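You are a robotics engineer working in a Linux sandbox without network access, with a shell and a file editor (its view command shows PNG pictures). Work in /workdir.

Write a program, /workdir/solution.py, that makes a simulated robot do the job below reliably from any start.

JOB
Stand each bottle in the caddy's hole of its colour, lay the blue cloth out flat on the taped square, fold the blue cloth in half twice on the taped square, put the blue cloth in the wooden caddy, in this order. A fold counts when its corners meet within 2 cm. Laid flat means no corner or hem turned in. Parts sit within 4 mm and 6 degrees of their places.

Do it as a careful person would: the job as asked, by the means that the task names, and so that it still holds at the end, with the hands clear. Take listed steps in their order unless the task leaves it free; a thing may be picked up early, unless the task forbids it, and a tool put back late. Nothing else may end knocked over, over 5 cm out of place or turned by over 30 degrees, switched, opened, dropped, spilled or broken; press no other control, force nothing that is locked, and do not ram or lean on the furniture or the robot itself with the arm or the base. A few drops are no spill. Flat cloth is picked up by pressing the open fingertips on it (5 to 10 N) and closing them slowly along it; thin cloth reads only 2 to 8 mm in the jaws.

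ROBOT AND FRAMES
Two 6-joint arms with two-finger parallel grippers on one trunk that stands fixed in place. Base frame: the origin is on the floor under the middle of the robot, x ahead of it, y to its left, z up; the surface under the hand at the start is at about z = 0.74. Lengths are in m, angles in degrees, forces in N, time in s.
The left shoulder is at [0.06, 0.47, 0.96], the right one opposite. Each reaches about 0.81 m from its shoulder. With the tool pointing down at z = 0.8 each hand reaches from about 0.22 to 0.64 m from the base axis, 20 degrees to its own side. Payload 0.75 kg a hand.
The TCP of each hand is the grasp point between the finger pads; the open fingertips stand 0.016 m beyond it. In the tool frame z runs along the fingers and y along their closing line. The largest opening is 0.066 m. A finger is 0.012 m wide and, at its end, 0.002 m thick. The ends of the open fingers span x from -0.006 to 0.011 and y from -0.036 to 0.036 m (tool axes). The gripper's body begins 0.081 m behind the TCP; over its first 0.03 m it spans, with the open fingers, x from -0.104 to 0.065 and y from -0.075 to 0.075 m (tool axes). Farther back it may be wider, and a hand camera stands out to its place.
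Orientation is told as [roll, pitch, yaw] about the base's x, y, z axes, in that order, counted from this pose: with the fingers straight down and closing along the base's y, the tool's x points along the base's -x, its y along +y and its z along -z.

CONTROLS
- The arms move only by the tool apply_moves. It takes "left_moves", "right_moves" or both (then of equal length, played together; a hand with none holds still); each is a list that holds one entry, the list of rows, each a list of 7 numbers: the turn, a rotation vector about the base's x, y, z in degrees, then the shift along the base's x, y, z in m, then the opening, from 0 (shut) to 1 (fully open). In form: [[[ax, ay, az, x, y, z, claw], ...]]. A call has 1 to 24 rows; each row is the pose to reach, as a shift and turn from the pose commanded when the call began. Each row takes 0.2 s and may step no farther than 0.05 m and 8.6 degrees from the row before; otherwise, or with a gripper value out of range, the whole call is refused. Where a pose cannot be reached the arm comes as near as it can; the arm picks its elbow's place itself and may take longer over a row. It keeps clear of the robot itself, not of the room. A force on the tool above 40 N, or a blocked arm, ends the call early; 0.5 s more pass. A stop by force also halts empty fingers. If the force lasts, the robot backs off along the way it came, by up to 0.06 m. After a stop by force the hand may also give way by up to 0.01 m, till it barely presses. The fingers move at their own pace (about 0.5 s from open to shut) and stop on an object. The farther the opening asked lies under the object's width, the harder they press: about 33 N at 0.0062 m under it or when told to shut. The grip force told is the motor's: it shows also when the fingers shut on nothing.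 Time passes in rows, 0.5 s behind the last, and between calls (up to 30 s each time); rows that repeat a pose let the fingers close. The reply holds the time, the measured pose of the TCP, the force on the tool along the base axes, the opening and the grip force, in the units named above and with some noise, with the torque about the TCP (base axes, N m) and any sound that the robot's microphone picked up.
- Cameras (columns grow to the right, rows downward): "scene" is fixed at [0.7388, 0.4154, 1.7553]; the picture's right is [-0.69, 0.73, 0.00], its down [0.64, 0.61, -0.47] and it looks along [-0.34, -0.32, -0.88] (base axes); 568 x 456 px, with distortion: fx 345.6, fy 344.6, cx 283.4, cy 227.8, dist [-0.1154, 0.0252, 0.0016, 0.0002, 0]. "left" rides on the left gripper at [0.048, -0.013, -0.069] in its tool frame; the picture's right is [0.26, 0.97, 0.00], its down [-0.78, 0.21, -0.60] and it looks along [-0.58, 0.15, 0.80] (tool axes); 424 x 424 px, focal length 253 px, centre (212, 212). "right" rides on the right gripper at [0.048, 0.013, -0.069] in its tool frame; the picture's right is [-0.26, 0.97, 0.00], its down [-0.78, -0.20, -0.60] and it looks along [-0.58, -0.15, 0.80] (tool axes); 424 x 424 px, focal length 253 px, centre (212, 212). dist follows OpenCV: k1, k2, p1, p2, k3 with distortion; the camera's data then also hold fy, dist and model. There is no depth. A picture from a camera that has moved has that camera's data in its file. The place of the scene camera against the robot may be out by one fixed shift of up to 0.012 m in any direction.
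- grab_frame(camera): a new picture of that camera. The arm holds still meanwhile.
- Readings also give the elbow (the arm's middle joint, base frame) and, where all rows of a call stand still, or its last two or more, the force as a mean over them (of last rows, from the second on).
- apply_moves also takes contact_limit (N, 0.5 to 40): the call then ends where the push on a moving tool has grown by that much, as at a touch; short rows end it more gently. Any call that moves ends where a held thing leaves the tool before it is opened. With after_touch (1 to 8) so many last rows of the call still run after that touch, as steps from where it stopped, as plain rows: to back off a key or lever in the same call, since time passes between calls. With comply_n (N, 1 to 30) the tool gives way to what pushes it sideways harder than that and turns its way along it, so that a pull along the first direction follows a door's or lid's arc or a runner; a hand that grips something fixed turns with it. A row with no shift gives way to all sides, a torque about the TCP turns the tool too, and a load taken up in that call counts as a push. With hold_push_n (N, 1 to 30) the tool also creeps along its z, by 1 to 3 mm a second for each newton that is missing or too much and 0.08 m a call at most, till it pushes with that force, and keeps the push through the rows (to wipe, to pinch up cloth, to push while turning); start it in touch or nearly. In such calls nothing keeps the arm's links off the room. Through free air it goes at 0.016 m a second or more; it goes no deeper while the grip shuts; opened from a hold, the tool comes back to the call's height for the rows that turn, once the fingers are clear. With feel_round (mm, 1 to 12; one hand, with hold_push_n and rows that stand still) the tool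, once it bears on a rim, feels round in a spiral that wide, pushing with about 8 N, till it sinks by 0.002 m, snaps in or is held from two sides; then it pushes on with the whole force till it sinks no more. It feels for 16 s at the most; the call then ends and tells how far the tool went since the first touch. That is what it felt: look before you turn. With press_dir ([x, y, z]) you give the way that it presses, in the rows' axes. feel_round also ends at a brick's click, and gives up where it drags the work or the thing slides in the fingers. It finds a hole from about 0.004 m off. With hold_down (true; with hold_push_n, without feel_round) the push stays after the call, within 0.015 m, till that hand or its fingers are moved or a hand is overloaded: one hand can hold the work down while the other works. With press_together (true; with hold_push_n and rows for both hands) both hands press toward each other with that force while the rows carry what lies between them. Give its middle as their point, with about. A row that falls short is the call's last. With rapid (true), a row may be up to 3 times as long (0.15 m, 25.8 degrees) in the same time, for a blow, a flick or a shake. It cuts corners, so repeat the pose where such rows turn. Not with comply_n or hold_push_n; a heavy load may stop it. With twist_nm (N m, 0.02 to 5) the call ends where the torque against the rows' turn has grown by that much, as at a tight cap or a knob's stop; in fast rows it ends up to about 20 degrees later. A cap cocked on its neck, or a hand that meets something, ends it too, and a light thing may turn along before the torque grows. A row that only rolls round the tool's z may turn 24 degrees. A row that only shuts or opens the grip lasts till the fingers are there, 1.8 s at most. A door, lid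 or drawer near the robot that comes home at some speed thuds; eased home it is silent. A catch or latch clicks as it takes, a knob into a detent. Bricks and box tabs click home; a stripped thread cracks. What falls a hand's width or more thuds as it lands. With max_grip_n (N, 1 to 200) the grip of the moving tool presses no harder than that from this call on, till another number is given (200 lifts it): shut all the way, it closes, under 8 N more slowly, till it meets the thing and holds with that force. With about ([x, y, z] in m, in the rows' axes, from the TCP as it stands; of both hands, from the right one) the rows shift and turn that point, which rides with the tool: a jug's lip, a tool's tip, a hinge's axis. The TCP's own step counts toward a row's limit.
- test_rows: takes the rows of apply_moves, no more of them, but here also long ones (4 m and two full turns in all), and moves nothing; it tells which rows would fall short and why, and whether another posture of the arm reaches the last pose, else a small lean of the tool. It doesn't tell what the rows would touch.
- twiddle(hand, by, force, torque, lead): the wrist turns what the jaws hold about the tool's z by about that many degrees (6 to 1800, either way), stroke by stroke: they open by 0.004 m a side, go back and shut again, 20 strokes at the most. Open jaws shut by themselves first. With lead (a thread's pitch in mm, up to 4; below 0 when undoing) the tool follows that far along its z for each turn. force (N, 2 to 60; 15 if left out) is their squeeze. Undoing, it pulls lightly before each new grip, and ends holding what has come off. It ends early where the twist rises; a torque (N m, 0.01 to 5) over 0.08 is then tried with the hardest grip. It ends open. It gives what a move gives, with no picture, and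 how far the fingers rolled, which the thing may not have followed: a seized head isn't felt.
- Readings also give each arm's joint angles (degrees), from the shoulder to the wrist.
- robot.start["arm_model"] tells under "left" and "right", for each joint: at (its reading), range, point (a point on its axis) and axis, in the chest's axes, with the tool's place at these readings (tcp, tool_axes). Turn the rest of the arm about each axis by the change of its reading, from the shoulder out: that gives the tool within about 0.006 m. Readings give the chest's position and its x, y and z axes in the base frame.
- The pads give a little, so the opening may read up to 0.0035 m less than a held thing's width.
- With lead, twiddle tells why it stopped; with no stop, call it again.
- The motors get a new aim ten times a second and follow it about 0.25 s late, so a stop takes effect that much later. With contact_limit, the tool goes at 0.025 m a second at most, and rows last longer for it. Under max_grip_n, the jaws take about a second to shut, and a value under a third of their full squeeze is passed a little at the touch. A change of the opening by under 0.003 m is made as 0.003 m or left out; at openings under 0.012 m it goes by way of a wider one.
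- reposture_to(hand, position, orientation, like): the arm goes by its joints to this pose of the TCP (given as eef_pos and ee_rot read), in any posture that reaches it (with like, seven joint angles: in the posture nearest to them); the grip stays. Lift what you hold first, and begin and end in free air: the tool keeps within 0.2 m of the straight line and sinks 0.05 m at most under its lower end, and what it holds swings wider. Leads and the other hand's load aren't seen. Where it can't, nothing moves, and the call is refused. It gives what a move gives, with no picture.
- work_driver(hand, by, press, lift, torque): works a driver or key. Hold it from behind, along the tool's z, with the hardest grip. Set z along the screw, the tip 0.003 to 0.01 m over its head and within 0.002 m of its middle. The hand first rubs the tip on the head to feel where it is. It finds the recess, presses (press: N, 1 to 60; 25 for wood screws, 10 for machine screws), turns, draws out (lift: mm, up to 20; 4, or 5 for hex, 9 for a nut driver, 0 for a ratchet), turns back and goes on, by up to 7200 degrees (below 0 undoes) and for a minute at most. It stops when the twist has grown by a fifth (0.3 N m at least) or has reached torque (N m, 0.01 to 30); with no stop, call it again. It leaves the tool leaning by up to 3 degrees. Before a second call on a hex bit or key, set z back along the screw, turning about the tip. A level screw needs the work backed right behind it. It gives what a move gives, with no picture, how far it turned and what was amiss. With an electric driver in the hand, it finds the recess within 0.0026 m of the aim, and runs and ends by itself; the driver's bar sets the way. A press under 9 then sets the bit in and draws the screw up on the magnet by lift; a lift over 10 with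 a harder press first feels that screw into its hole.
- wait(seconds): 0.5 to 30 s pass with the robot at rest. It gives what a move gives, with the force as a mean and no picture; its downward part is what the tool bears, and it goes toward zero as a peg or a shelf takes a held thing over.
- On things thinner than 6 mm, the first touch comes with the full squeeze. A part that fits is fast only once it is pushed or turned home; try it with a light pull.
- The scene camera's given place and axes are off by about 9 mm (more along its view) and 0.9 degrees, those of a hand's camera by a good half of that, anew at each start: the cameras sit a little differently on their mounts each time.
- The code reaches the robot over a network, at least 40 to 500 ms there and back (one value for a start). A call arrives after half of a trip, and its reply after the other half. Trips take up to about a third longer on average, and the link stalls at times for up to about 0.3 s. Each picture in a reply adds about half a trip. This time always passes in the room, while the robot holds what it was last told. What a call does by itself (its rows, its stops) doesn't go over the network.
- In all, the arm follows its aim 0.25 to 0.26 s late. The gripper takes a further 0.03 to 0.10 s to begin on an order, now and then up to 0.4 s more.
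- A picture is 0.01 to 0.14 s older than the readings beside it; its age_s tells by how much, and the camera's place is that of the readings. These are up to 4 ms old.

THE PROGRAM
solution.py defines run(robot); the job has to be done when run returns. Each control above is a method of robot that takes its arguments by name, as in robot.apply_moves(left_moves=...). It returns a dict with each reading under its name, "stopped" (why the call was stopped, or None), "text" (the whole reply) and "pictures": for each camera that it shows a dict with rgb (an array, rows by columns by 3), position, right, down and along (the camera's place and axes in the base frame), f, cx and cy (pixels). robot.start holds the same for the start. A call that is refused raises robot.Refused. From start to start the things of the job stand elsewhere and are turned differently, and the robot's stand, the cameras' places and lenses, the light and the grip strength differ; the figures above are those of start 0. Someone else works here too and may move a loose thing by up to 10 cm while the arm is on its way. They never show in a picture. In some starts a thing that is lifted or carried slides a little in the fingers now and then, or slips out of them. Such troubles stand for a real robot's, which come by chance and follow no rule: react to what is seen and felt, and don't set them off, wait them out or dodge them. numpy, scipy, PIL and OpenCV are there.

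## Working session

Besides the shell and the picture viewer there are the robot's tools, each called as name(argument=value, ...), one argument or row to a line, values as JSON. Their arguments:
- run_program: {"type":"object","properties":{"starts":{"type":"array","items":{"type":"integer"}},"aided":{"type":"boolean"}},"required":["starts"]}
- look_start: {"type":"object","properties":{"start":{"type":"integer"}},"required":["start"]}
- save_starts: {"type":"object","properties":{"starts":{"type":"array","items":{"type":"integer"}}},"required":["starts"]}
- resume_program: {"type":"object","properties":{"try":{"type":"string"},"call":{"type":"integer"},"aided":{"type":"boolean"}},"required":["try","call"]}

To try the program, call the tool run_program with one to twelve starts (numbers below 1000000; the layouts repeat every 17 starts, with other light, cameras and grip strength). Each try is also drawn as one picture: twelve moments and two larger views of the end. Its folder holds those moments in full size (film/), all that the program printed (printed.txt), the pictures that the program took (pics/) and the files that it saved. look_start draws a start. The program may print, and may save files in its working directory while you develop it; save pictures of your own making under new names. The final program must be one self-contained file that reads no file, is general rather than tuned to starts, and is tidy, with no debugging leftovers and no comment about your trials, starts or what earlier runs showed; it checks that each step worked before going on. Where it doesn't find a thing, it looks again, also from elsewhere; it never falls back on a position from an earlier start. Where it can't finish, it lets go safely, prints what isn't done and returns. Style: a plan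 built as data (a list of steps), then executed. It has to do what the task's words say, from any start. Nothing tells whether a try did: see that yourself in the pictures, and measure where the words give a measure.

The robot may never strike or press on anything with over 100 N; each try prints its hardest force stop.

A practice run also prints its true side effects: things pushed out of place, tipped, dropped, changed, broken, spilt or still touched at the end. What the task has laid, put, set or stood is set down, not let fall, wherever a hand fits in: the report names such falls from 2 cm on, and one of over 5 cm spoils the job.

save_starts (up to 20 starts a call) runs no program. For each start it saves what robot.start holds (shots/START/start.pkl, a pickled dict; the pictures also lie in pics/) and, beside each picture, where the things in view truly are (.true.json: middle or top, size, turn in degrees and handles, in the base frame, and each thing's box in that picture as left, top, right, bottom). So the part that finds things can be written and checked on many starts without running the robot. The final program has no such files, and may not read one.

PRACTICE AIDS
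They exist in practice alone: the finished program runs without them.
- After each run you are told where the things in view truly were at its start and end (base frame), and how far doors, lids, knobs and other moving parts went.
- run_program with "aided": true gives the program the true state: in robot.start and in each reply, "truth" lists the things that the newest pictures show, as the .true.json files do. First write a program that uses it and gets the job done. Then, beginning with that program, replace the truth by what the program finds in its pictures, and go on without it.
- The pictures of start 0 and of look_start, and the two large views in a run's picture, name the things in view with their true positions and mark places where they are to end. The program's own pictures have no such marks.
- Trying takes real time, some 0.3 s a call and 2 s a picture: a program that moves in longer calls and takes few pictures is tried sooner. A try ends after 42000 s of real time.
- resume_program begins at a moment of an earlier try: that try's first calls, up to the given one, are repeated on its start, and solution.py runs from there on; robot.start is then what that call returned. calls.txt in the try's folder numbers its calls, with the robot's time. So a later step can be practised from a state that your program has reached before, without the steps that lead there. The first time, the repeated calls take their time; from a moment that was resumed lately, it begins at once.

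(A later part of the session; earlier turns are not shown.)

```bash
cd /workdir; for s in 12 13; do echo "== $s"; grep -E "DONE|MISHAP|SURVEY|FETCH|OPEN UP|TRAIL|SPREAD|STROKE|FOLD|target|corners \[|STOW|END|real sec|stow" runs/008_start$s/out.txt | grep -v "hold" | cut -c1-230; done
```

```text
== 12
[0 t=0.0] {'bite': 0.028, 'tip_bite': 0.035, 'fold_bite': 0.02, 'fold_wipe': 0.03, 'fold2_shift': 0.0, 'stow': 'spine', 'stow_bite': 0.028, 'stow_wipe': 0.0, 'stroke': 0.003, 'rounds': 14, 'late': <function run.<locals>.<lambda> a
[13 t=11.8] DONE find the taped square
[106 t=136.5] DONE stand each bottle in its hole
[109 t=141.0] SURVEY open 0.47 [[203, 321, 1], [193, 212, 1], [129, 204, 6], [71, 410, 1]] area 0.24 [[209, 105], 0, [29, 50, 1, 1]]
[114 t=146.2] FETCH left [0.168  0.3123]
[129 t=170.1] SURVEY open 0.24 [[72, -1, 1], [53, 19, 3], [3, 38, 2], [13, 150, 1]] area 0.2 [[107, 186], 53, [22, 38, 16, 7]]
[129 t=170.1] OPEN UP left [0.01  0.048] 3.4
[144 t=199.6] MISHAP lay the cloth flat on the square the trailing cloth shows no tip to take
[150 t=209.4] SURVEY open 0.47 [[-153, -55, 1], [-84, 38, 1], [75, 152, 29], [-17, -85, 1]] area 0.43 [[183, 276], -23, [11, 24, 5, 127]]
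[150 t=209.4] SPREAD [array([0.073, 0.135]), array([-0.008, -0.069])]
[176 t=244.7] SURVEY open 1.0 [[-150, -126, 1], [-117, 149, 4], [133, 114, 1], [104, -147, 8]] area 0.97 [[257, 275], -6, [3, 7, 12, 6]]
[176 t=244.7] STROKE left [0.1352 0.1215]
[187 t=258.0] SURVEY open 1.0 [[-150, -126, 1], [-117, 149, 4], [133, 115, 1], [104, -147, 8]] area 0.97 [[257, 275], -6, [3, 6, 11, 7]]
[187 t=258.0] DONE lay the cloth flat on the square
[187 t=258.0] FOLD 1
[187 t=258.0] MISHAP fold the cloth in half the far corners are out of reach
[191 t=260.9] SURVEY open 1.0 [[-150, -126, 1], [-117, 149, 4], [133, 115, 1], [104, -147, 8]] area 0.97 [[256, 275], -6, [3, 7, 11, 6]]
[191 t=260.9] FOLD 1
[191 t=260.9] MISHAP fold the cloth in half the far corners are out of reach
[195 t=263.7] SURVEY open 1.0 [[-150, -126, 1], [-117, 149, 4], [133, 115, 1], [104, -147, 8]] area 0.97 [[256, 275], -6, [3, 6, 10, 6]]
[195 t=263.7] FOLD 1
[207 t=280.2]    target left [-117.  132.] dragged 18 end [-83. 129.]
[207 t=280.2]    target right [-146. -109.] dragged 18 end [-112. -112.]
[210 t=283.1]    corners [[-129, -121, 1], [-86, 152, 4], [-26, 130, 84], [-58, -118, 80]]
[215 t=287.2]    corners [[-123, -122, 1], [-90, 153, 2], [-84, 140, 20], [-115, -114, 14]]
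[218 t=290.0]    corners [[-121, -116, 1], [-92, 159, 3], [-123, 153, 1], [-132, -102, 6]]
[221 t=292.8] SURVEY open 0.51 [[-121, -116, 1], [-92, 159, 3], [-123, 153, 1], [-132, -102, 6]] area 0.48 [[138, 275], -5, [20, 5, 5, 10]]
[221 t=292.8] DONE fold the cloth in half
[221 t=292.8] FOLD 2
[232 t=307.4]    target left [ -69. -111.] dragged 20 end [-67. -76.]
[234 t=310.1]    corners [[-117, -97, 1], [-127, 70, 1], [-117, -55, 53], [-129, -90, 7]]
[237 t=312.5]    corners [[-118, -99, 1], [-115, 49, 1], [-121, -91, 5], [-130, -92, 7]]
[239 t=315.3]    corners [[-119, -99, 1], [-119, 59, 1], [-120, -91, 5], [-131, -92, 7]]
[242 t=319.3] SURVEY open 0.31 [[-119, -99, 1], [-119, 59, 1], [-120, -91, 5], [-131, -92, 7]] area 0.28 [[129, 180], -5, [7, 5, 44, 12]]
[242 t=319.3] OPEN UP left [-0.1    0.083] 1.5
[256 t=344.9] TRAIL 0.253 (array([ 0.015, -0.067]), 0.256, 89, 1.6)
[278 t=380.8] SURVEY open 0.5 [[-40, 31, 1], [64, 139, 1], [-44, -73, 1], [93, -175, 1]] area 0.48 [[173, 303], -1, [85, 23, 29, 91]]
[278 t=380.8] SPREAD [array([0.058, 0.123]), array([-0.039, -0.058])]
[301 t=413.4] SURVEY open 0.97 [[121, 127, 1], [-140, 117, 1], [-165, -109, 3], [100, -123, 15]] area 0.94 [[274, 254], -3, [7, 11, 5, 26]]
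[301 t=413.4] STROKE left [-0.152   0.1391]
[314 t=428.5] SURVEY open 0.98 [[78, 171, 1], [-190, 170, 1], [-209, -64, 5], [55, -79, 15]] area 0.95 [[275, 252], -4, [6, 12, 7, 16]]
[314 t=428.5] SPREAD [array([0.074, 0.148]), array([ 0.053, -0.064])]
[339 t=457.4] SURVEY open 0.99 [[131, 120, 6], [-138, 116, 1], [-149, -126, 3], [112, -121, 19]] area 0.97 [[277, 255], -1, [6, 16, 2, 14]]
[339 t=457.4] STROKE right [ 0.1263 -0.1345]
[350 t=470.4] SURVEY open 0.99 [[131, 120, 6], [-138, 116, 1], [-149, -126, 3], [116, -124, 16]] area 0.97 [[277, 255], -2, [7, 13, 2, 14]]
[350 t=470.4] DONE lay the cloth flat on the square
[350 t=470.4] FOLD 1
[367 t=493.2]    target left [-139.  101.] dragged 17 end [-106.   99.]
[367 t=493.2]    target right [-147. -110.] dragged 18 end [-113. -112.]
[370 t=496.2]    corners [[-44, 111, 94], [-120, 114, 1], [-133, -129, 3], [-54, -116, 94]]
[375 t=500.2]    corners [[-105, 112, 21], [-118, 115, 1], [-137, -132, 1], [-114, -119, 25]]
[378 t=503.0]    corners [[-124, 113, 8], [-120, 120, 1], [-148, -127, 1], [-141, -132, 3]]
[381 t=505.6] SURVEY open 0.53 [[-124, 113, 8], [-120, 120, 1], [-148, -127, 1], [-141, -132, 3]] area 0.5 [[138, 261], -6, [10, 5, 5, 9]]
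[381 t=505.6] DONE fold the cloth in half
[381 t=505.6] FOLD 2
[391 t=518.9]    target left [ -79. -138.] dragged 19 end [ -76. -103.]
[393 t=521.5]    corners [[-135, -48, 64], [-129, -37, 61], [-144, -111, 1], [-136, -116, 4]]
[396 t=524.0]    corners [[-139, -114, 10], [-130, -97, 24], [-144, -112, 1], [-135, -119, 1]]
[398 t=526.7]    corners [[-141, -113, 6], [-135, -105, 19], [-144, -112, 1], [-136, -119, 1]]
[401 t=530.8] SURVEY open 0.27 [[-141, -113, 6], [-135, -105, 19], [-144, -112, 1], [-136, -119, 1]] area 0.25 [[140, 133], -7, [10, 7, 4, 3]]
[401 t=530.8] DONE fold the cloth in half again
[401 t=530.8] STOW spine
[415 t=551.3]    corners [[-25, -431, 78], [-16, -442, 101], [-28, -408, 74], [-24, -416, 77]]
[417 t=555.4]    corners [[-26, -419, 11], [-19, -400, 21], [-32, -413, 6], [-21, -419, 6]]
[420 t=559.7] END [[-26, -420, 10], [-19, -401, 21], [-32, -413, 6], [-21, -419, 6]] (array([0.138, 0.131]), array([0.009, 0.008, 0.003, 0.023]))
[420 t=559.7] DONE put the cloth in the caddy
[421 t=561.9] DONE take the hands clear
[421 t=561.9] real seconds 3051
== 13
[0 t=0.0] {'bite': 0.028, 'tip_bite': 0.035, 'fold_bite': 0.028, 'fold_wipe': 0.03, 'fold2_shift': 0.0, 'stow': 'open', 'stow_bite': 0.028, 'stow_wipe': 0.0, 'stroke': 0.005, 'rounds': 14, 'late': <function run.<locals>.<lambda> a
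[13 t=17.7] DONE find the taped square
[19 t=27.4] MISHAP stand each bottle in its hole the white bottle may have been moved
[70 t=122.6] MISHAP stand each bottle in its hole stopped in row 5 (right hand): the held thing left the tool; the commanded pose is now the measured one
[117 t=206.9] DONE stand each bottle in its hole
[120 t=212.6] SURVEY open 0.32 [[198, 341, 1], [242, 286, 3], [130, 406, 25], [65, 418, 1]] area 0.07 [[140, 61], 0, [42, 31, 1, 1]]
[125 t=220.8] FETCH left [0.1939 0.3304]
[139 t=254.4] SURVEY open 0.26 [[85, 71, 11], [-4, -7, 28], [99, 119, 1], [-41, 53, 1]] area 0.22 [[149, 154], 31, [37, 7, 22, 30]]
[139 t=254.4] OPEN UP left [-0.041  0.053] 1.9
[153 t=289.7] TRAIL 0.323 (array([-0.096, -0.082]), 0.324, 93, 0.9)
[176 t=338.3] SURVEY open 0.77 [[90, -28, 4], [104, -217, 7], [-66, -29, 1], [142, 141, 15]] area 0.75 [[272, 253], 42, [5, 119, 14, 5]]
[176 t=338.3] OPEN UP right [-0.065 -0.029] 1.1
[192 t=376.7] TRAIL 0.31 (array([-0.071,  0.089]), 0.313, 97, 2.0)
[216 t=424.2] SURVEY open 0.48 [[137, 185, 2], [44, -8, 1], [139, -165, 1], [-27, 31, 17]] area 0.45 [[166, 342], 3, [111, 12, 4, 95]]
[216 t=424.2] SPREAD [array([-0.015,  0.028]), array([ 0.127, -0.146])]
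[241 t=474.9] SURVEY open 0.95 [[86, 165, 1], [86, -92, 33], [-146, -130, 10], [-148, 127, 19]] area 0.93 [[251, 278], 4, [2, 25, 8, 24]]
[241 t=474.9] STROKE right [ 0.1066 -0.1127]
[252 t=492.5] SURVEY open 0.96 [[86, 165, 1], [99, -101, 22], [-146, -130, 10], [-148, 127, 19]] area 0.93 [[253, 277], 4, [3, 14, 7, 24]]
[252 t=492.5] STROKE left [-0.1638  0.1474]
[262 t=507.7] SURVEY open 0.97 [[86, 165, 1], [99, -101, 22], [-146, -130, 10], [-154, 132, 18]] area 0.94 [[253, 277], 4, [2, 14, 7, 20]]
[262 t=507.7] SPREAD [array([-0.147,  0.119]), array([-0.144, -0.113])]
[286 t=550.8] SURVEY open 0.98 [[70, 158, 1], [88, -108, 21], [-158, -142, 6], [-172, 119, 18]] area 0.95 [[251, 278], 5, [2, 13, 6, 21]]
[286 t=550.8] SPREAD [array([0.07, 0.14]), array([ 0.094, -0.089])]
[311 t=590.8] SURVEY open 0.97 [[137, 142, 1], [125, -124, 9], [-128, -126, 7], [-110, 139, 17]] area 0.96 [[255, 276], -2, [3, 12, 5, 18]]
[311 t=590.8] STROKE left [-0.1187  0.1506]
[321 t=610.5] SURVEY open 0.98 [[137, 142, 1], [125, -124, 9], [-128, -126, 7], [-109, 140, 18]] area 0.96 [[255, 276], -2, [4, 12, 6, 18]]
[321 t=610.5] STROKE left [-0.1189  0.151 ]
[331 t=630.3] SURVEY open 0.99 [[132, 147, 1], [121, -120, 10], [-132, -122, 7], [-115, 145, 15]] area 0.96 [[256, 275], -2, [4, 11, 5, 16]]
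[331 t=630.3] SPREAD [array([0.13, 0.13]), array([ 0.125, -0.102])]
[355 t=675.5] SURVEY open 0.97 [[127, 128, 1], [117, -133, 6], [-136, -137, 6], [-119, 130, 15]] area 0.95 [[258, 276], -2, [2, 14, 8, 16]]
[355 t=675.5] STROKE left [-0.1278  0.1395]
[365 t=695.5] SURVEY open 1.0 [[123, 132, 1], [115, -133, 7], [-139, -134, 6], [-123, 134, 15]] area 0.97 [[258, 275], -1, [2, 10, 7, 16]]
[365 t=695.5] STROKE left [-0.1325  0.1419]
[375 t=715.5] SURVEY open 1.0 [[112, 144, 1], [103, -121, 7], [-152, -121, 6], [-136, 151, 12]] area 0.97 [[258, 275], -2, [3, 11, 8, 11]]
[375 t=715.5] DONE lay the cloth flat on the square
[375 t=715.5] FOLD 1
[388 t=738.7]    target left [-133.  135.] dragged 24 end [-84. 134.]
[388 t=738.7]    target right [-146. -103.] dragged 23 end [ -99. -104.]
[391 t=742.5]    corners [[-33, 142, 64], [-48, -117, 82], [-115, -128, 5], [-111, 143, 12]]
[396 t=748.7]    corners [[-84, 142, 10], [-99, -117, 26], [-115, -129, 3], [-114, 143, 12]]
[399 t=752.9]    corners [[-102, 146, 19], [-158, -112, 2], [-156, -122, 2], [-113, 147, 8]]
[402 t=757.3] SURVEY open 0.52 [[-102, 146, 19], [-158, -112, 2], [-156, -122, 2], [-113, 147, 8]] area 0.49 [[128, 277], -9, [6, 5, 4, 10]]
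[402 t=757.3] DONE fold the cloth in half
[402 t=757.3] FOLD 2
[412 t=774.8]    target left [ -94. -128.] dragged 25 end [-86. -80.]
[414 t=778.4]    corners [[-136, -35, 65], [-152, -95, 2], [-150, -103, 2], [-139, -24, 59]]
[417 t=782.2]    corners [[-147, -86, 4], [-151, -98, 2], [-149, -106, 2], [-146, -78, 12]]
[419 t=785.8]    corners [[-147, -86, 4], [-151, -98, 2], [-149, -106, 2], [-148, -78, 11]]
[422 t=790.7] SURVEY open 0.27 [[-147, -86, 4], [-151, -98, 2], [-149, -106, 2], [-148, -78, 11]] area 0.25 [[130, 138], -8, [6, 5, 3, 3]]
[422 t=790.7] DONE fold the cloth in half again
[422 t=790.7] STOW open
[436 t=816.6]    corners [[0, -301, 177], [63, -277, 161], [86, -272, 33], [-7, -293, 172]]
[438 t=822.2]    corners [[-16, -394, 6], [34, -365, 6], [90, -273, 16], [-21, -386, 14]]
[441 t=827.8] END [[-20, -394, 6], [35, -360, 6], [90, -273, 16], [-24, -385, 12]] (array([0.137, 0.159]), array([0.018, 0.02 , 0.013, 0.017]))
[441 t=827.8] DONE put the cloth in the caddy
[442 t=831.0] real seconds 4261
```

View /workdir/runs/008_start12/film.png

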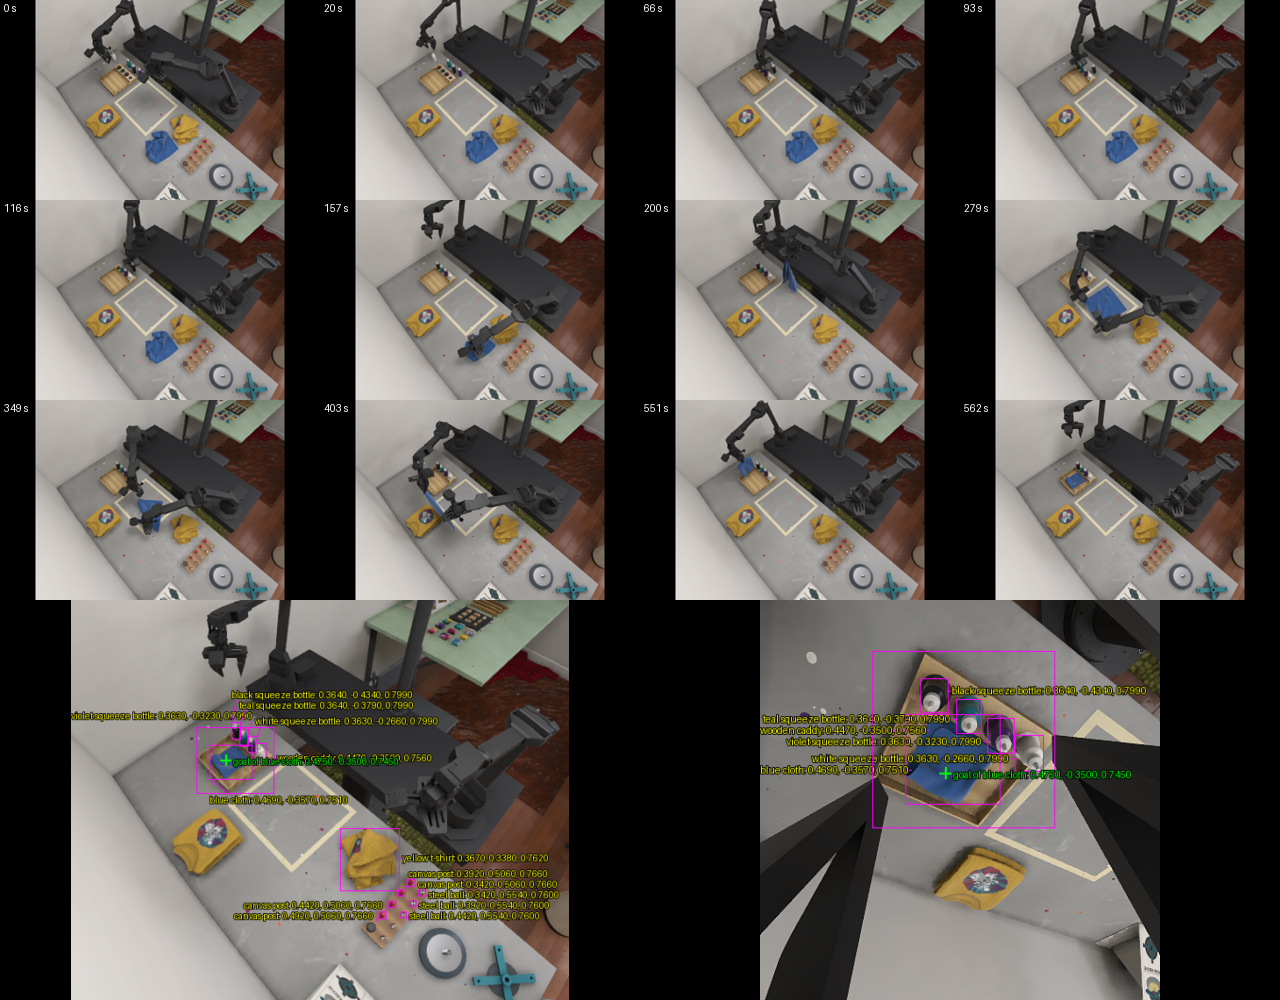

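```bash
cd /workdir; for s in 14 15 16 17; do echo "== $s"; grep -E "DONE|MISHAP|SURVEY|FETCH|OPEN UP|TRAIL|SPREAD|STROKE|FOLD|target|corners \[|STOW|END|real sec" runs/008_start$s/out.txt | grep -v "hold\|bite" | sed -e 's/lay the cloth flat on the square//; s/the commanded pose is now the measured one//; s/(the readings are from after the stop)//; s/ t=[0-9.]*//; s/, /,/g; s/array//g' | cut -c1-200; done
```

```text
== 14
[13] DONE find the taped square
[112] DONE stand each bottle in its hole
[115] SURVEY open 0.32 [[222,331,1],[258,265,1],[231,388,3],[125,447,1]] area 0.09 [[113,77],0,[33,27,1,1]]
[120] FETCH left [0.2024 0.3435]
[137] SURVEY open 0.25 [[10,-19,3],[-84,66,6],[116,56,1],[-24,58,1]] area 0.2 [[185,136],36,[23,33,65,14]]
[137] OPEN UP right [ 0.009 -0.019] 1.1
[151] TRAIL 0.296 (([-0.116, 0.024]),0.297,106,1.9)
[175] SURVEY open 0.56 [[87,-158,1],[-73,19,2],[126,140,1],[30,26,6]] area 0.53 [[243,258],42,[4,143,35,19]]
[175] SPREAD [([-0.061, 0.008]),([ 0.076,-0.141])]
[191] MISHAP  stopped in row 16 (right hand): the force on the tool passed its limit at 40 N ; 
[196] SURVEY open 0.31 [[123,-110,2],[90,108,9],[87,52,1],[144,-113,11]] area 0.29 [[102,236],19,[14,8,20,3]]
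[196] OPEN UP left [0.054 0.098] 0.8
[210] TRAIL 0.268 (([-0.046,-0.052]),0.271,81,3.7)
[234] SURVEY open 0.56 [[128,-152,8],[12,73,6],[61,118,1],[-73,-11,14]] area 0.52 [[203,310],6,[103,14,9,106]]
[234] SPREAD [([-0.063,-0.017]),([ 0.115,-0.142])]
[248] MISHAP  stopped in row 2 (left hand): the force on the tool passed its limit at 40 N ; 
[254] SURVEY open 0.37 [[183,-153,23],[152,-26,5],[229,176,36],[156,24,30]] area 0.24 [[104,268],0,[18,67,2,18]]
[259] FETCH left [0.1834 0.0802]
[264] MISHAP  stopped in row 2 (left hand): the force on the tool passed its limit at 40 N ; 
[270] SURVEY open 0.37 [[183,-153,23],[152,-26,5],[229,176,36],[156,24,30]] area 0.25 [[106,380],-11,[57,32,22,79]]
[275] FETCH left [0.1874 0.0749]
[282] MISHAP  stopped in row 3 (left hand): the force on the tool passed its limit at 40 N ; 
[287] SURVEY open 0.37 [[183,-153,23],[152,-26,5],[229,176,36],[156,24,30]] area 0.32 [[104,370],-5,[49,44,4,68]]
[292] FETCH left [0.1692 0.0558]
[299] MISHAP  stopped in row 2 (left hand): the force on the tool passed its limit at 40 N ; 
[303] SURVEY open 0.37 [[183,-153,23],[152,-26,5],[229,176,36],[156,24,30]] area 0.32 [[105,366],-5,[45,39,4,67]]
[308] FETCH left [0.1727 0.0652]
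[313] MISHAP  stopped in row 2 (left hand): the force on the tool passed its limit at 40 N ; 
[315] MISHAP  stopped in row 2 (left hand): the force on the tool passed its limit at 40 N ; 
[319] SURVEY open 0.37 [[183,-153,23],[152,-26,5],[229,176,36],[156,24,30]] area 0.31 [[105,366],-5,[46,33,4,67]]
[324] FETCH left [0.1729 0.0542]
[336] MISHAP  the cloth is not in the fingers
[339] MISHAP  stopped in row 2 (left hand): the force on the tool passed its limit at 40 N ; 
[342] MISHAP  stopped in row 2 (left hand): the force on the tool passed its limit at 40 N ; 
[347] SURVEY open 0.37 [[183,-153,23],[152,-26,5],[229,176,36],[156,24,30]] area 0.32 [[93,323],2,[17,48,4,35]]
[351] MISHAP  stopped in row 2 (left hand): the force on the tool passed its limit at 40 N ; 
[355] SURVEY open 0.37 [[183,-153,23],[152,-26,5],[229,176,36],[156,24,30]] area 0.3 [[89,325],2,[19,43,4,35]]
[356] real seconds 2322
== 15
[13] DONE find the taped square
[19] MISHAP stand each bottle in its hole the white bottle may have been moved
[107] DONE stand each bottle in its hole
[110] SURVEY open 0.25 [[188,335,1],[228,240,26],[212,330,45],[77,393,1]] area 0.08 [[134,58],0,[19,17,1,1]]
[115] FETCH left [0.1825 0.3167]
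[129] SURVEY open 0.23 [[107,34,1],[93,-10,1],[88,65,47],[4,115,17]] area 0.2 [[149,130],-40,[25,4,40,18]]
[129] OPEN UP right [ 0.092 -0.008] 0.9
[143] TRAIL 0.242 (([-0.069,-0.002]),0.244,105,2.3)
[169] SURVEY open 0.77 [[79,65,1],[125,-156,1],[-87,-36,1],[57,131,1]] area 0.74 [[250,274],-30,[8,15,99,37]]
[169] SPREAD [([-0.071,-0.044]),([ 0.114,-0.142])]
[183] MISHAP  stopped in row 8 (left hand): the held thing left the tool; 
[190] SURVEY open 0.36 [[-113,51,5],[60,-86,22],[-23,8,1],[-103,-40,20]] area 0.31 [[252,127],-23,[25,16,66,34]]
[190] OPEN UP right [ 0.091 -0.073] 2.0
[205] TRAIL 0.27 (([-0.066, 0.035]),0.271,140,3.8)
[232] SURVEY open 0.65 [[-70,102,4],[105,-83,21],[56,0,2],[143,215,9]] area 0.63 [[238,269],38,[21,109,42,5]]
[232] SPREAD [([0.131,0.204]),([-0.054, 0.11 ])]
[253] MISHAP  stopped in row 20 (right hand): the arm was blocked; 
[256] MISHAP  stopped in row 7 (right hand): the force on the tool passed its limit at 40 N ; 
[260] SURVEY open 0.62 [[87,-102,18],[148,-97,21],[139,138,4],[-80,34,6]] area 0.53 [[229,252],7,[105,18,3,38]]
[260] SPREAD [([-0.07 , 0.023]),([ 0.045,-0.112])]
[278] MISHAP  the cloth is not in the fingers
[280] MISHAP  stopped in row 10 (right hand): the arm was blocked; 
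[284] SURVEY open 0.62 [[87,-102,18],[148,-97,21],[139,138,4],[-80,34,6]] area 0.57 [[229,262],7,[105,20,3,36]]
[284] SPREAD [([-0.07 , 0.024]),([ 0.045,-0.121])]
[287] MISHAP  the cloth's edge is not where it was
[291] SURVEY open 0.62 [[87,-102,18],[148,-97,21],[139,138,4],[-80,34,6]] area 0.59 [[229,264],7,[107,18,4,37]]
[291] SPREAD [([-0.07 , 0.024]),([ 0.048,-0.125])]
[294] MISHAP  the cloth's edge is not where it was
[298] SURVEY open 0.62 [[87,-102,18],[148,-97,21],[139,138,4],[-80,34,6]] area 0.58 [[229,264],7,[107,16,3,36]]
[298] OPEN UP right [-0.079  0.037] 1.0
[315] MISHAP  the cloth is not in the fingers
[319] SURVEY open 0.62 [[87,-102,18],[148,-97,21],[139,138,4],[-80,34,6]] area 0.58 [[228,252],7,[106,18,3,36]]
[319] OPEN UP right [-0.08   0.036] 1.7
[333] TRAIL 0.313 (([-0.118, 0.045]),0.316,119,4.1)
[357] SURVEY open 0.68 [[86,63,2],[105,197,28],[-68,77,11],[149,-86,10]] area 0.65 [[271,229],-37,[8,6,100,50]]
[357] OPEN UP left [-0.061  0.072] 1.7
[373] TRAIL 0.298 (([-0.112,-0.032]),0.3,85,1.9)
[397] SURVEY open 0.52 [[90,-174,6],[28,-12,2],[89,185,16],[-47,20,6]] area 0.49 [[177,344],2,[107,22,16,112]]
[397] SPREAD [([-0.034, 0.009]),([ 0.087,-0.15 ])]
[422] SURVEY open 0.96 [[-133,-125,2],[113,-78,19],[120,153,5],[-148,120,8]] area 0.94 [[282,253],6,[6,32,3,16]]
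[423] real seconds 3628
== 16
[13] DONE find the taped square
[97] DONE stand each bottle in its hole
[100] SURVEY open 0.28 [[187,326,1],[233,276,7],[157,283,53],[49,377,1]] area 0.08 [[153,54],0,[38,23,1,1]]
[105] FETCH left [0.176  0.3146]
[121] SURVEY open 0.26 [[57,1,1],[30,54,20],[-46,7,1],[7,106,1]] area 0.23 [[184,129],-2,[5,25,64,13]]
[121] OPEN UP left [0.056 0.001] 2.2
[135] TRAIL 0.237 (([-0.029,-0.   ]),0.22,97,1.8)
[149] TRAIL 0.236 (([-0.023, 0.029]),0.238,91,1.0)
[163] TRAIL 0.288 (([-0.107,-0.023]),0.292,77,2.7)
[188] SURVEY open 0.5 [[-29,-14,1],[178,56,1],[-11,-73,3],[91,-224,1]] area 0.48 [[239,231],19,[40,130,10,10]]
[188] OPEN UP right [-0.031 -0.014] 2.0
[202] TRAIL 0.306 (([0.024,0.06 ]),0.245,94,0.9)
[222] SURVEY open 0.99 [[115,-132,3],[122,136,1],[-118,160,1],[-130,-108,14]] area 0.97 [[257,276],-5,[16,5,15,5]]
[222] STROKE right [-0.1404 -0.1136]
[235] SURVEY open 1.0 [[74,-169,3],[85,99,1],[-158,124,1],[-173,-146,15]] area 0.97 [[255,276],-5,[11,7,14,5]]
[235] SPREAD [([0.089,0.074]),([ 0.075,-0.15 ])]
[261] SURVEY open 1.0 [[131,-135,1],[106,132,1],[-147,120,1],[-119,-149,14]] area 0.98 [[256,278],5,[14,4,10,4]]
[261] STROKE right [-0.1252 -0.1559]
[271] SURVEY open 1.0 [[97,-179,1],[75,88,1],[-178,79,1],[-153,-192,15]] area 0.98 [[256,276],4,[12,6,9,4]]
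[271] SPREAD [([-0.176, 0.061]),([-0.157,-0.17 ])]
[289] MISHAP  the cloth is not in the fingers
[295] SURVEY open 0.95 [[67,-199,2],[71,72,1],[-183,79,1],[-168,-143,3]] area 0.91 [[256,275],0,[53,8,7,4]]
[295] SPREAD [([0.07 ,0.054]),([ 0.063,-0.182])]
[318] SURVEY open 0.98 [[117,-141,1],[118,124,1],[-132,139,1],[-129,-128,20]] area 0.96 [[256,276],-1,[19,5,12,5]]
[318] STROKE right [-0.1397 -0.1361]
[329] SURVEY open 1.0 [[86,-173,1],[86,94,1],[-166,106,1],[-163,-165,19]] area 0.96 [[256,274],-1,[12,7,10,6]]
[329] SPREAD [([-0.163, 0.09 ]),([-0.164,-0.142])]
[352] SURVEY open 0.98 [[108,-128,1],[80,140,1],[-167,123,2],[-140,-134,20]] area 0.95 [[252,275],5,[20,5,10,6]]
[352] STROKE right [-0.1425 -0.1489]
[362] SURVEY open 1.0 [[92,-149,1],[66,119,1],[-179,105,4],[-159,-162,16]] area 0.97 [[255,277],5,[13,5,11,9]]
[362] OPEN UP left [-0.177  0.102] 1.3
[377] TRAIL 0.335 (([ 0.054,-0.02 ]),0.2,116,3.1)
[400] SURVEY open 0.98 [[-155,-115,1],[110,-114,1],[121,117,1],[-139,133,19]] area 0.96 [[275,254],-1,[6,14,18,15]]
[400] STROKE left [0.1278 0.1329]
[413] SURVEY open 0.99 [[-155,-115,1],[110,-114,1],[123,126,1],[-139,133,19]] area 0.96 [[276,255],-2,[6,14,10,14]]
[413] DONE 
[413] FOLD 1
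[426]    target left [-142.  113.] dragged 25 end [-94. 111.]
[426]    target right [-150.  -97.] dragged 25 end [-101.  -98.]
[429]    corners [[-119,-121,1],[-46,-95,86],[-35,127,89],[-109,128,18]]
[434]    corners [[-132,-120,1],[-103,-96,23],[-92,128,23],[-115,129,1]]
[437]    corners [[-138,-121,1],[-133,-103,9],[-139,132,2],[-118,132,2]]
[440] SURVEY open 0.49 [[-138,-121,1],[-133,-103,9],[-139,132,2],[-118,132,2]] area 0.46 [[139,259],-4,[20,3,3,6]]
[440] DONE fold the cloth in half
[440] FOLD 2
[450]    target left [ -76. -125.] dragged 26 end [-74. -75.]
[452]    corners [[-126,-92,1],[-124,-74,10],[-128,-51,66],[-140,51,1]]
[458]    corners [[-133,-103,1],[-130,-84,12],[-132,-88,19],[-126,37,1]]
[460]    corners [[-133,-103,1],[-130,-83,12],[-134,-87,15],[-126,37,1]]
[463] SURVEY open 0.32 [[-133,-103,1],[-130,-83,12],[-134,-87,15],[-126,37,1]] area 0.28 [[141,185],-11,[20,6,54,17]]
[464] real seconds 4334
== 17
[13] DONE find the taped square
[44] MISHAP stand each bottle in its hole stopped in row 6 (right hand): the held thing left the tool; 
[127] DONE stand each bottle in its hole
[130] SURVEY open 0.31 [[195,316,1],[242,260,3],[117,376,34],[111,421,1]] area 0.13 [[170,100],0,[68,36,1,1]]
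[135] FETCH left [0.1765 0.3107]
[149] SURVEY open 0.25 [[87,59,1],[-11,-16,13],[29,147,31],[43,75,1]] area 0.21 [[140,182],6,[17,37,74,15]]
[149] OPEN UP left [0.003 0.155] 1.8
[163] TRAIL 0.228 (([-0.089, 0.063]),0.229,96,1.6)
[179] TRAIL 0.302 (([-0.064, 0.08 ]),0.303,92,0.8)
[202] SURVEY open 0.6 [[31,12,1],[108,-154,1],[-56,20,1],[85,157,7]] area 0.58 [[225,254],42,[6,112,21,16]]
[202] SPREAD [([-0.044, 0.009]),([ 0.095,-0.139])]
[226] SURVEY open 0.97 [[119,-141,1],[-152,-121,1],[-135,125,4],[101,77,1]] area 0.95 [[273,254],-4,[4,6,30,7]]
[226] STROKE left [0.1384 0.1138]
[236] SURVEY open 0.97 [[172,-95,1],[-99,-77,1],[-82,172,4],[153,123,1]] area 0.95 [[276,256],-4,[4,8,32,11]]
[236] SPREAD [([-0.082, 0.154]),([-0.098,-0.056])]
[262] SURVEY open 0.98 [[113,-150,1],[-156,-123,3],[-136,119,8],[98,69,1]] area 0.95 [[274,253],-5,[9,6,29,8]]
[262] STROKE left [0.137  0.1038]
[272] SURVEY open 0.98 [[167,-104,1],[-102,-81,3],[-85,163,8],[150,116,1]] area 0.95 [[276,255],-4,[7,11,30,9]]
[272] SPREAD [([-0.086, 0.148]),([-0.102,-0.055])]
[296] SURVEY open 0.98 [[119,-152,1],[-149,-128,1],[-133,120,3],[104,67,1]] area 0.96 [[275,254],-4,[7,7,29,5]]
[296] STROKE left [0.1421 0.1027]
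[306] SURVEY open 0.98 [[170,-109,1],[-97,-83,1],[-80,164,3],[157,111,1]] area 0.96 [[277,255],-5,[7,8,30,7]]
[306] SPREAD [([-0.08 , 0.147]),([-0.096,-0.059])]
[330] SURVEY open 0.99 [[136,-128,1],[-140,-122,1],[-133,125,3],[106,90,1]] area 0.96 [[277,254],-1,[4,5,29,8]]
[330] STROKE left [0.1421 0.1267]
[340] SURVEY open 0.99 [[187,-79,1],[-88,-75,1],[-82,173,4],[157,141,1]] area 0.96 [[278,255],-1,[3,5,28,11]]
[340] OPEN UP right [-0.087 -0.072] 1.2
[355] TRAIL 0.309 (([-0.043, 0.101]),0.311,92,0.9)
[379] SURVEY open 0.63 [[58,35,1],[126,-106,1],[-51,53,6],[87,187,9]] area 0.61 [[221,251],45,[9,99,28,11]]
[379] OPEN UP right [-0.052  0.053] 2.8
[394] TRAIL 0.329 (([-0.154, 0.032]),0.333,90,2.6)
[416] SURVEY open 0.53 [[130,180,2],[-9,-6,6],[114,-179,18],[-19,11,1]] area 0.48 [[164,350],-5,[103,3,13,99]]
[416] SPREAD [([0.118,0.166]),([-0.017, 0.037])]
[428] MISHAP  the cloth is not in the fingers
[434] SURVEY open 0.55 [[117,182,7],[-28,5,9],[92,-173,19],[-44,31,1]] area 0.5 [[172,349],-7,[104,5,10,103]]
[434] SPREAD [([0.108,0.171]),([-0.039, 0.036])]
[458] SURVEY open 0.96 [[-131,126,6],[131,81,1],[100,-168,6],[-160,-107,1]] area 0.94 [[279,254],-10,[23,4,13,6]]
[459] real seconds 3899
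```

```bash
cd /workdir; for s in 18 20 21 22 23; do echo "== $s"; grep -E "DONE|MISHAP|SURVEY|FETCH|OPEN UP|TRAIL|SPREAD|STROKE|target|corners \[|STOW|END|real sec" runs/008_start$s/out.txt | grep -v "hold\|bite" | sed -e 's/lay the cloth flat on the square//; s/the commanded pose is now the measured one//; s/(the readings are from after the stop)//; s/ t=[0-9.]*//; s/, /,/g; s/array//g' | cut -c1-200 | uniq -f1 | head -42; done
```

```text
== 18
[13] DONE find the taped square
[19] MISHAP stand each bottle in its hole the white bottle may have been moved
[101] MISHAP stand each bottle in its hole the hole is not under the bottle
[131] DONE stand each bottle in its hole
[134] SURVEY open 0.3 [[193,370,1],[244,319,6],[125,425,3],[44,422,7]] area 0.01 False
[139] FETCH left [0.1892 0.3666]
[154] SURVEY open 0.24 [[79,68,1],[130,22,26],[66,149,13],[-1,53,3]] area 0.21 [[111,211],62,[27,47,10,34]]
[154] OPEN UP left [-0.003  0.053] 1.5
[170] MISHAP  the trailing cloth shows no tip to take
[176] SURVEY open 0.37 [[-1,58,1],[-139,-43,4],[28,23,2],[83,107,36]] area 0.31 [[105,286],-59,[28,50,47,15]]
[176] OPEN UP left [0.091 0.103] 1.8
[191] TRAIL 0.266 (([-0.055,-0.043]),0.269,88,1.6)
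[217] SURVEY open 0.78 [[-85,-1,5],[110,-161,1],[108,-30,1],[120,143,11]] area 0.76 [[253,261],36,[42,94,8,5]]
[217] SPREAD [([0.11,0.13]),([-0.071, 0.008])]
[238] MISHAP  stopped in row 20 (right hand): the arm was blocked; 
[241] MISHAP  stopped in row 9 (right hand): the force on the tool passed its limit at 40 N ; 
[245] SURVEY open 0.7 [[109,-57,3],[177,-122,1],[135,128,1],[-84,96,15]] area 0.61 [[236,253],11,[85,5,6,9]]
[245] SPREAD [([0.119,0.123]),([-0.076, 0.08 ])]
[248] MISHAP  row 1 steps farther than a row can; nothing moved
[252] SURVEY open 0.7 [[109,-57,3],[177,-122,1],[135,128,1],[-84,96,15]] area 0.65 [[236,253],11,[85,5,6,8]]
[252] SPREAD [([0.118,0.123]),([-0.077, 0.082])]
[270] MISHAP  the cloth is not in the fingers
[272] MISHAP  stopped in row 5 (right hand): the arm was blocked; 
[276] SURVEY open 0.7 [[109,-57,3],[177,-122,1],[135,128,1],[-84,96,15]] area 0.62 [[240,256],11,[90,7,5,9]]
[276] SPREAD [([0.119,0.124]),([-0.078, 0.086])]
[279] MISHAP  the cloth's edge is not where it was
[283] SURVEY open 0.7 [[109,-57,3],[177,-122,1],[135,128,1],[-84,96,15]] area 0.67 [[243,257],11,[93,6,5,9]]
[283] OPEN UP left [0.134 0.127] 0.4
[298] TRAIL 0.265 (([ 0.045,-0.101]),0.265,113,2.0)
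[314] MISHAP  the cloth is not in the fingers
[318] MISHAP  stopped in row 7 (right hand): the force on the tool passed its limit at 40 N ; 
[322] SURVEY open 0.62 [[123,-16,6],[198,-46,1],[123,127,1],[-72,133,17]] area 0.52 [[195,264],25,[45,5,46,9]]
[322] OPEN UP right [ 0.061 -0.098] 2.2
[339] MISHAP  the cloth is not in the fingers
[343] SURVEY open 0.62 [[123,-16,6],[198,-46,1],[123,127,1],[-72,133,17]] area 0.43 [[161,256],21,[15,8,43,23]]
[343] OPEN UP right [ 0.061 -0.098] 2.3
[360] MISHAP  the cloth is not in the fingers
[364] SURVEY open 0.62 [[123,-16,6],[198,-46,1],[123,127,1],[-72,133,17]] area 0.46 [[170,261],25,[23,7,43,39]]
[364] OPEN UP right [ 0.06  -0.099] 2.2
[381] MISHAP  the cloth is not in the fingers
[385] SURVEY open 0.62 [[123,-16,6],[198,-46,1],[123,127,1],[-72,133,17]] area 0.51 [[172,261],25,[24,6,43,38]]
[386] real seconds 2537
== 20
[13] DONE find the taped square
[19] MISHAP stand each bottle in its hole the white bottle may have been moved
[110] DONE stand each bottle in its hole
[113] SURVEY open 0.35 [[216,353,1],[270,299,2],[203,267,3],[91,420,1]] area 0.08 [[138,57],0,[25,32,0,1]]
[118] FETCH left [0.1996 0.3346]
[132] SURVEY open 0.35 [[89,57,2],[56,-14,1],[56,29,1],[37,207,2]] area 0.32 [[130,222],39,[37,24,4,22]]
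[132] OPEN UP left [0.037 0.206] 2.7
[147] TRAIL 0.286 (([-0.052,-0.069]),0.288,94,1.8)
[172] SURVEY open 0.78 [[-71,7,1],[104,-176,1],[106,-46,1],[145,130,1]] area 0.75 [[252,263],30,[46,98,2,7]]
[172] SPREAD [([0.13 ,0.121]),([-0.056, 0.015])]
[197] SURVEY open 0.98 [[-131,-133,10],[139,-116,1],[117,133,1],[-153,104,6]] area 0.95 [[273,255],5,[9,10,10,11]]
[197] DONE 
[197] MISHAP fold the cloth in half the far corners are out of reach
[201] SURVEY open 0.98 [[-131,-133,10],[139,-116,1],[117,133,1],[-153,104,6]] area 0.95 [[273,254],5,[9,10,9,11]]
[201] MISHAP fold the cloth in half the far corners are out of reach
[205] SURVEY open 0.98 [[-131,-133,10],[139,-116,1],[117,133,1],[-153,104,6]] area 0.95 [[273,255],5,[9,9,9,11]]
[205] MISHAP fold the cloth in half the far corners are out of reach
[209] SURVEY open 0.98 [[-131,-133,10],[139,-116,1],[117,133,1],[-153,104,6]] area 0.95 [[273,255],5,[9,10,9,11]]
[209] MISHAP fold the cloth in half the far corners are out of reach
[213] SURVEY open 0.98 [[-131,-133,10],[139,-116,1],[117,133,1],[-153,104,6]] area 0.95 [[273,255],5,[9,10,10,11]]
[213] MISHAP fold the cloth in half the far corners are out of reach
[217] SURVEY open 0.98 [[-131,-133,10],[139,-116,1],[117,133,1],[-153,104,6]] area 0.95 [[273,255],5,[9,10,9,11]]
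[217] MISHAP fold the cloth in half the far corners are out of reach
[221] SURVEY open 0.98 [[-131,-133,10],[139,-116,1],[117,133,1],[-153,104,6]] area 0.95 [[273,255],5,[9,10,9,11]]
[221] MISHAP fold the cloth in half the far corners are out of reach
[225] SURVEY open 0.98 [[-131,-133,10],[139,-116,1],[117,133,1],[-153,104,6]] area 0.95 [[273,255],5,[9,10,9,11]]
[225] MISHAP fold the cloth in half the far corners are out of reach
[229] SURVEY open 0.98 [[-131,-133,10],[139,-116,1],[117,133,1],[-153,104,6]] area 0.95 [[273,255],5,[9,10,9,11]]
[230] real seconds 1538
== 21
[13] DONE find the taped square
[19] MISHAP stand each bottle in its hole the white bottle may have been moved
[140] DONE stand each bottle in its hole
[143] SURVEY open 0.31 [[161,371,1],[202,263,23],[155,404,27],[81,470,2]] area 0.06 [[119,44],0,[21,19,0,1]]
[148] FETCH left [0.149  0.3505]
[162] SURVEY open 0.28 [[88,85,1],[49,-18,5],[73,156,1],[26,58,1]] area 0.26 [[131,190],30,[7,13,53,32]]
[162] OPEN UP right [ 0.047 -0.018] 1.8
[176] TRAIL 0.326 (([-0.103,-0.156]),0.218,91,1.1)
[193] MISHAP  stopped in row 4 (left hand): the held thing left the tool; 
[200] SURVEY open 0.38 [[-69,48,3],[87,-79,6],[-93,5,13],[-93,43,3]] area 0.35 [[250,129],-14,[44,20,62,14]]
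[200] OPEN UP left [-0.112  0.084] 2.7
[214] TRAIL 0.245 (([-0.077, 0.003]),0.248,118,5.0)
[238] SURVEY open 0.58 [[-59,-99,3],[98,-169,1],[-1,47,3],[18,140,6]] area 0.57 [[205,272],-16,[23,14,74,8]]
[238] SPREAD [([0.013,0.125]),([-0.052,-0.083])]
[263] SURVEY open 0.98 [[-143,-110,1],[115,-75,11],[100,166,5],[-168,136,16]] area 0.95 [[276,255],5,[7,23,8,9]]
[263] STROKE right [ 0.1303 -0.0885]
[276] SURVEY open 0.98 [[-143,-110,1],[123,-79,8],[100,166,5],[-168,136,16]] area 0.96 [[276,255],5,[6,14,9,9]]
[276] STROKE right [ 0.1312 -0.0877]
[286] SURVEY open 0.99 [[-137,-115,1],[124,-80,13],[105,162,5],[-160,131,16]] area 0.96 [[276,257],5,[6,23,11,10]]
[286] SPREAD [([-0.156, 0.115]),([-0.138,-0.098])]
[312] SURVEY open 0.98 [[-141,-113,1],[123,-92,13],[118,149,5],[-149,130,11]] area 0.96 [[275,257],2,[5,23,11,11]]
[312] STROKE right [ 0.1357 -0.1075]
[325] SURVEY open 0.99 [[-141,-113,1],[128,-97,7],[118,149,5],[-149,130,11]] area 0.96 [[275,256],2,[4,15,10,11]]
[325] DONE 
[325] MISHAP fold the cloth in half the far corners are out of reach
[329] SURVEY open 0.99 [[-141,-113,1],[128,-97,7],[118,149,5],[-149,130,11]] area 0.96 [[275,256],2,[6,15,9,10]]
[329] MISHAP fold the cloth in half the far corners are out of reach
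[333] SURVEY open 0.99 [[-141,-113,1],[128,-97,7],[118,149,5],[-149,130,11]] area 0.96 [[275,257],2,[5,15,10,11]]
[333] MISHAP fold the cloth in half the far corners are out of reach
[337] SURVEY open 0.99 [[-141,-113,1],[128,-97,7],[118,149,5],[-149,130,11]] area 0.96 [[275,256],2,[6,15,9,10]]
[337] MISHAP fold the cloth in half the far corners are out of reach
[341] SURVEY open 0.99 [[-141,-113,1],[128,-97,7],[118,149,5],[-149,130,11]] area 0.96 [[275,257],2,[5,16,10,11]]
[341] MISHAP fold the cloth in half the far corners are out of reach
[345] SURVEY open 0.99 [[-141,-113,1],[128,-97,7],[118,149,5],[-149,130,11]] area 0.96 [[275,257],2,[5,15,10,11]]
[345] MISHAP fold the cloth in half the far corners are out of reach
[349] SURVEY open 0.99 [[-141,-113,1],[128,-97,7],[118,149,5],[-149,130,11]] area 0.96 [[275,256],2,[6,15,9,10]]
[349] MISHAP fold the cloth in half the far corners are out of reach
[353] SURVEY open 0.99 [[-141,-113,1],[128,-97,7],[118,149,5],[-149,130,11]] area 0.96 [[275,257],2,[5,16,10,11]]
[353] MISHAP fold the cloth in half the far corners are out of reach
[357] SURVEY open 0.99 [[-141,-113,1],[128,-97,7],[118,149,5],[-149,130,11]] area 0.96 [[275,257],2,[5,16,10,11]]
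[358] real seconds 2406
== 22
[13] DONE find the taped square
[19] MISHAP stand each bottle in its hole the white bottle may have been moved
[46] MISHAP stand each bottle in its hole the violet bottle may have been moved
[101] DONE stand each bottle in its hole
[104] SURVEY open 0.39 [[207,333,1],[212,198,1],[75,393,36],[96,427,1]] area 0.16 [[167,119],0,[72,46,2,0]]
[109] FETCH left [0.1908 0.3156]
[123] SURVEY open 0.24 [[62,29,1],[51,-27,1],[-12,35,1],[-10,72,1]] area 0.19 [[115,162],47,[11,10,44,24]]
[123] OPEN UP right [ 0.05  -0.024] 0.9
[137] TRAIL 0.297 (([0.085,0.077]),0.245,87,1.6)
[157] SURVEY open 0.96 [[123,130,8],[125,-137,1],[-117,-152,9],[-72,114,1]] area 0.92 [[255,274],2,[4,18,7,36]]
[157] SPREAD [([-0.094, 0.104]),([-0.115,-0.135])]
[182] SURVEY open 0.98 [[64,181,3],[110,-84,1],[-133,-137,9],[-176,123,1]] area 0.94 [[255,275],11,[4,15,8,17]]
[182] SPREAD [([-0.172, 0.108]),([-0.135,-0.122])]
[209] SURVEY open 1.0 [[96,170,3],[115,-102,1],[-135,-123,11],[-147,133,1]] area 0.96 [[256,274],4,[4,12,9,18]]
[209] STROKE left [-0.1541  0.149 ]
[219] SURVEY open 1.0 [[58,206,3],[74,-65,1],[-176,-85,10],[-187,173,1]] area 0.97 [[257,275],4,[5,12,9,20]]
[219] SPREAD [([0.057,0.185]),([ 0.069,-0.046])]
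[242] SURVEY open 0.98 [[103,130,10],[128,-135,4],[-107,-177,8],[-141,90,10]] area 0.95 [[253,276],8,[5,15,11,13]]
[242] DONE 
[254]    target left [-141.   76.] dragged 20 end [-101.   82.]
[254]    target right [-108. -159.] dragged 22 end [ -66. -153.]
[257]    corners [[-54,101,76],[-5,-149,68],[-88,-173,7],[-118,94,9]]
[264]    corners [[-106,101,15],[-53,-162,10],[-89,-171,2],[-115,95,11]]
[267]    corners [[-88,99,17],[-45,-156,8],[-89,-165,6],[-125,108,8]]
[270] SURVEY open 0.42 [[-88,99,17],[-45,-156,8],[-89,-165,6],[-125,108,8]] area 0.39 [[103,283],11,[10,5,11,17]]
[270] DONE fold the cloth in half
[281]    target left [ -35. -158.] dragged 21 end [ -42. -117.]
[283]    corners [[-61,-60,85],[-43,-130,7],[-87,-139,5],[-123,-40,31]]
[288]    corners [[-54,-111,25],[-43,-133,6],[-87,-142,1],[-118,-74,17]]
[290]    corners [[-55,-128,21],[-44,-134,5],[-87,-142,2],[-118,-74,15]]
[293] SURVEY open 0.23 [[-55,-128,21],[-44,-134,5],[-87,-142,2],[-118,-74,15]] area 0.21 [[115,151],12,[18,7,13,20]]
[293] DONE fold the cloth in half again
[295] END [[-55,-128,21],[-44,-134,5],[-87,-142,2],[-118,-74,15]] False
[298] SURVEY open 0.23 [[-55,-128,21],[-44,-134,5],[-87,-142,2],[-118,-74,15]] area 0.21 [[115,151],12,[17,7,13,19]]
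[298] STOW open
[311]    corners [[13,-271,183],[38,-261,217],[-7,-236,77],[1,-209,109]]
[313]    corners [[5,-385,7],[35,-394,40],[-26,-361,7],[6,-289,10]]
[316] END [[6,-385,8],[36,-410,26],[-26,-361,6],[5,-286,7]] (([0.122,0.173]),([0.03 ,0.017,0.018,0.017]))
[319] SURVEY open 0.24 [[6,-385,8],[36,-410,26],[-26,-361,6],[5,-286,7]] area 0.04 [[108,37],0,[1,1,22,20]]
[324] FETCH right [ 0.0621 -0.3309]
[341] SURVEY open 0.35 [[-42,-93,3],[-60,5,7],[-69,49,1],[16,-76,7]] area 0.33 [[145,222],15,[43,38,43,15]]
[341] OPEN UP left [0.037 0.063] 2.6
== 23
[13] DONE find the taped square
[99] DONE stand each bottle in its hole
[102] SURVEY open 0.28 [[215,342,1],[273,318,3],[80,320,24],[82,376,1]] area 0.1 [[202,43],0,[6,27,1,1]]
[107] FETCH left [0.2044 0.3325]
[123] SURVEY open 0.34 [[44,92,1],[81,38,19],[-96,-11,1],[-4,45,1]] area 0.31 [[232,137],30,[54,24,26,40]]
[123] OPEN UP right [-0.095 -0.01 ] 0.4
[138] TRAIL 0.34 (([-0.045, 0.132]),0.339,37,15.9)
[160] SURVEY open 0.5 [[110,197,1],[60,0,1],[153,-159,1],[19,29,1]] area 0.46 [[150,351],3,[99,8,19,88]]
[160] OPEN UP left [0.003 0.063] 4.4
[174] TRAIL 0.265 (([-0.04,-0.03]),0.248,88,1.8)
[202] SURVEY open 0.77 [[80,39,1],[123,-143,1],[-76,-2,7],[73,195,1]] area 0.75 [[257,262],-35,[12,7,108,16]]
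[202] SPREAD [([-0.063,-0.008]),([ 0.113,-0.134])]
[225] SURVEY open 0.99 [[111,-142,6],[-161,-121,1],[-136,130,1],[134,104,1]] area 0.97 [[278,255],-5,[6,10,10,7]]
[225] DONE 
[237]    target left [-138.  114.] dragged 19 end [-104.  111.]
[237]    target right [-157. -105.] dragged 20 end [-121. -108.]
[240]    corners [[-61,-120,95],[-134,-109,1],[-110,143,1],[-40,114,77]]
[245]    corners [[-121,-118,23],[-133,-110,1],[-111,143,1],[-100,119,3]]
[248]    corners [[-146,-117,19],[-163,-106,1],[-118,140,1],[-120,118,6]]
[251] SURVEY open 0.47 [[-146,-117,19],[-163,-106,1],[-118,140,1],[-120,118,6]] area 0.44 [[125,261],-6,[2,10,8,12]]
[251] DONE fold the cloth in half
[262]    target left [-136. -118.] dragged 20 end [-133.  -82.]
[264]    corners [[-145,-98,17],[-162,-88,1],[-156,108,1],[-136,-38,25]]
[267]    corners [[-153,-121,16],[-171,-111,1],[-173,61,1],[-151,-80,8]]
[269]    corners [[-153,-121,17],[-171,-111,1],[-172,70,1],[-151,-79,12]]
[272] SURVEY open 0.33 [[-153,-121,17],[-171,-111,1],[-172,70,1],[-151,-79,12]] area 0.3 [[131,208],-7,[11,11,55,13]]
[272] OPEN UP right [-0.065 -0.129] 1.6
[286] TRAIL 0.241 (([-0.001, 0.042]),0.24,80,4.7)
[308] SURVEY open 0.71 [[-5,-160,18],[45,-71,1],[126,137,12],[-100,3,12]] area 0.68 [[271,240],30,[23,107,10,14]]
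[308] SPREAD [([0.115,0.128]),([-0.086, 0.01 ])]
[331] SURVEY open 0.96 [[77,-158,1],[49,69,1],[-139,142,9],[-165,-113,4]] area 0.93 [[250,278],-5,[16,8,43,3]]
[331] SPREAD [([-0.139, 0.123]),([-0.157,-0.112])]
[356] SURVEY open 0.98 [[75,-177,1],[59,53,1],[-131,135,5],[-165,-122,4]] area 0.94 [[255,278],-9,[18,9,41,3]]
[356] SPREAD [([-0.133, 0.12 ]),([-0.159,-0.12 ])]
[380] SURVEY open 0.97 [[74,-178,1],[60,52,1],[-129,134,6],[-165,-121,5]] area 0.95 [[254,278],-9,[16,8,42,4]]
[381] real seconds 4292
```

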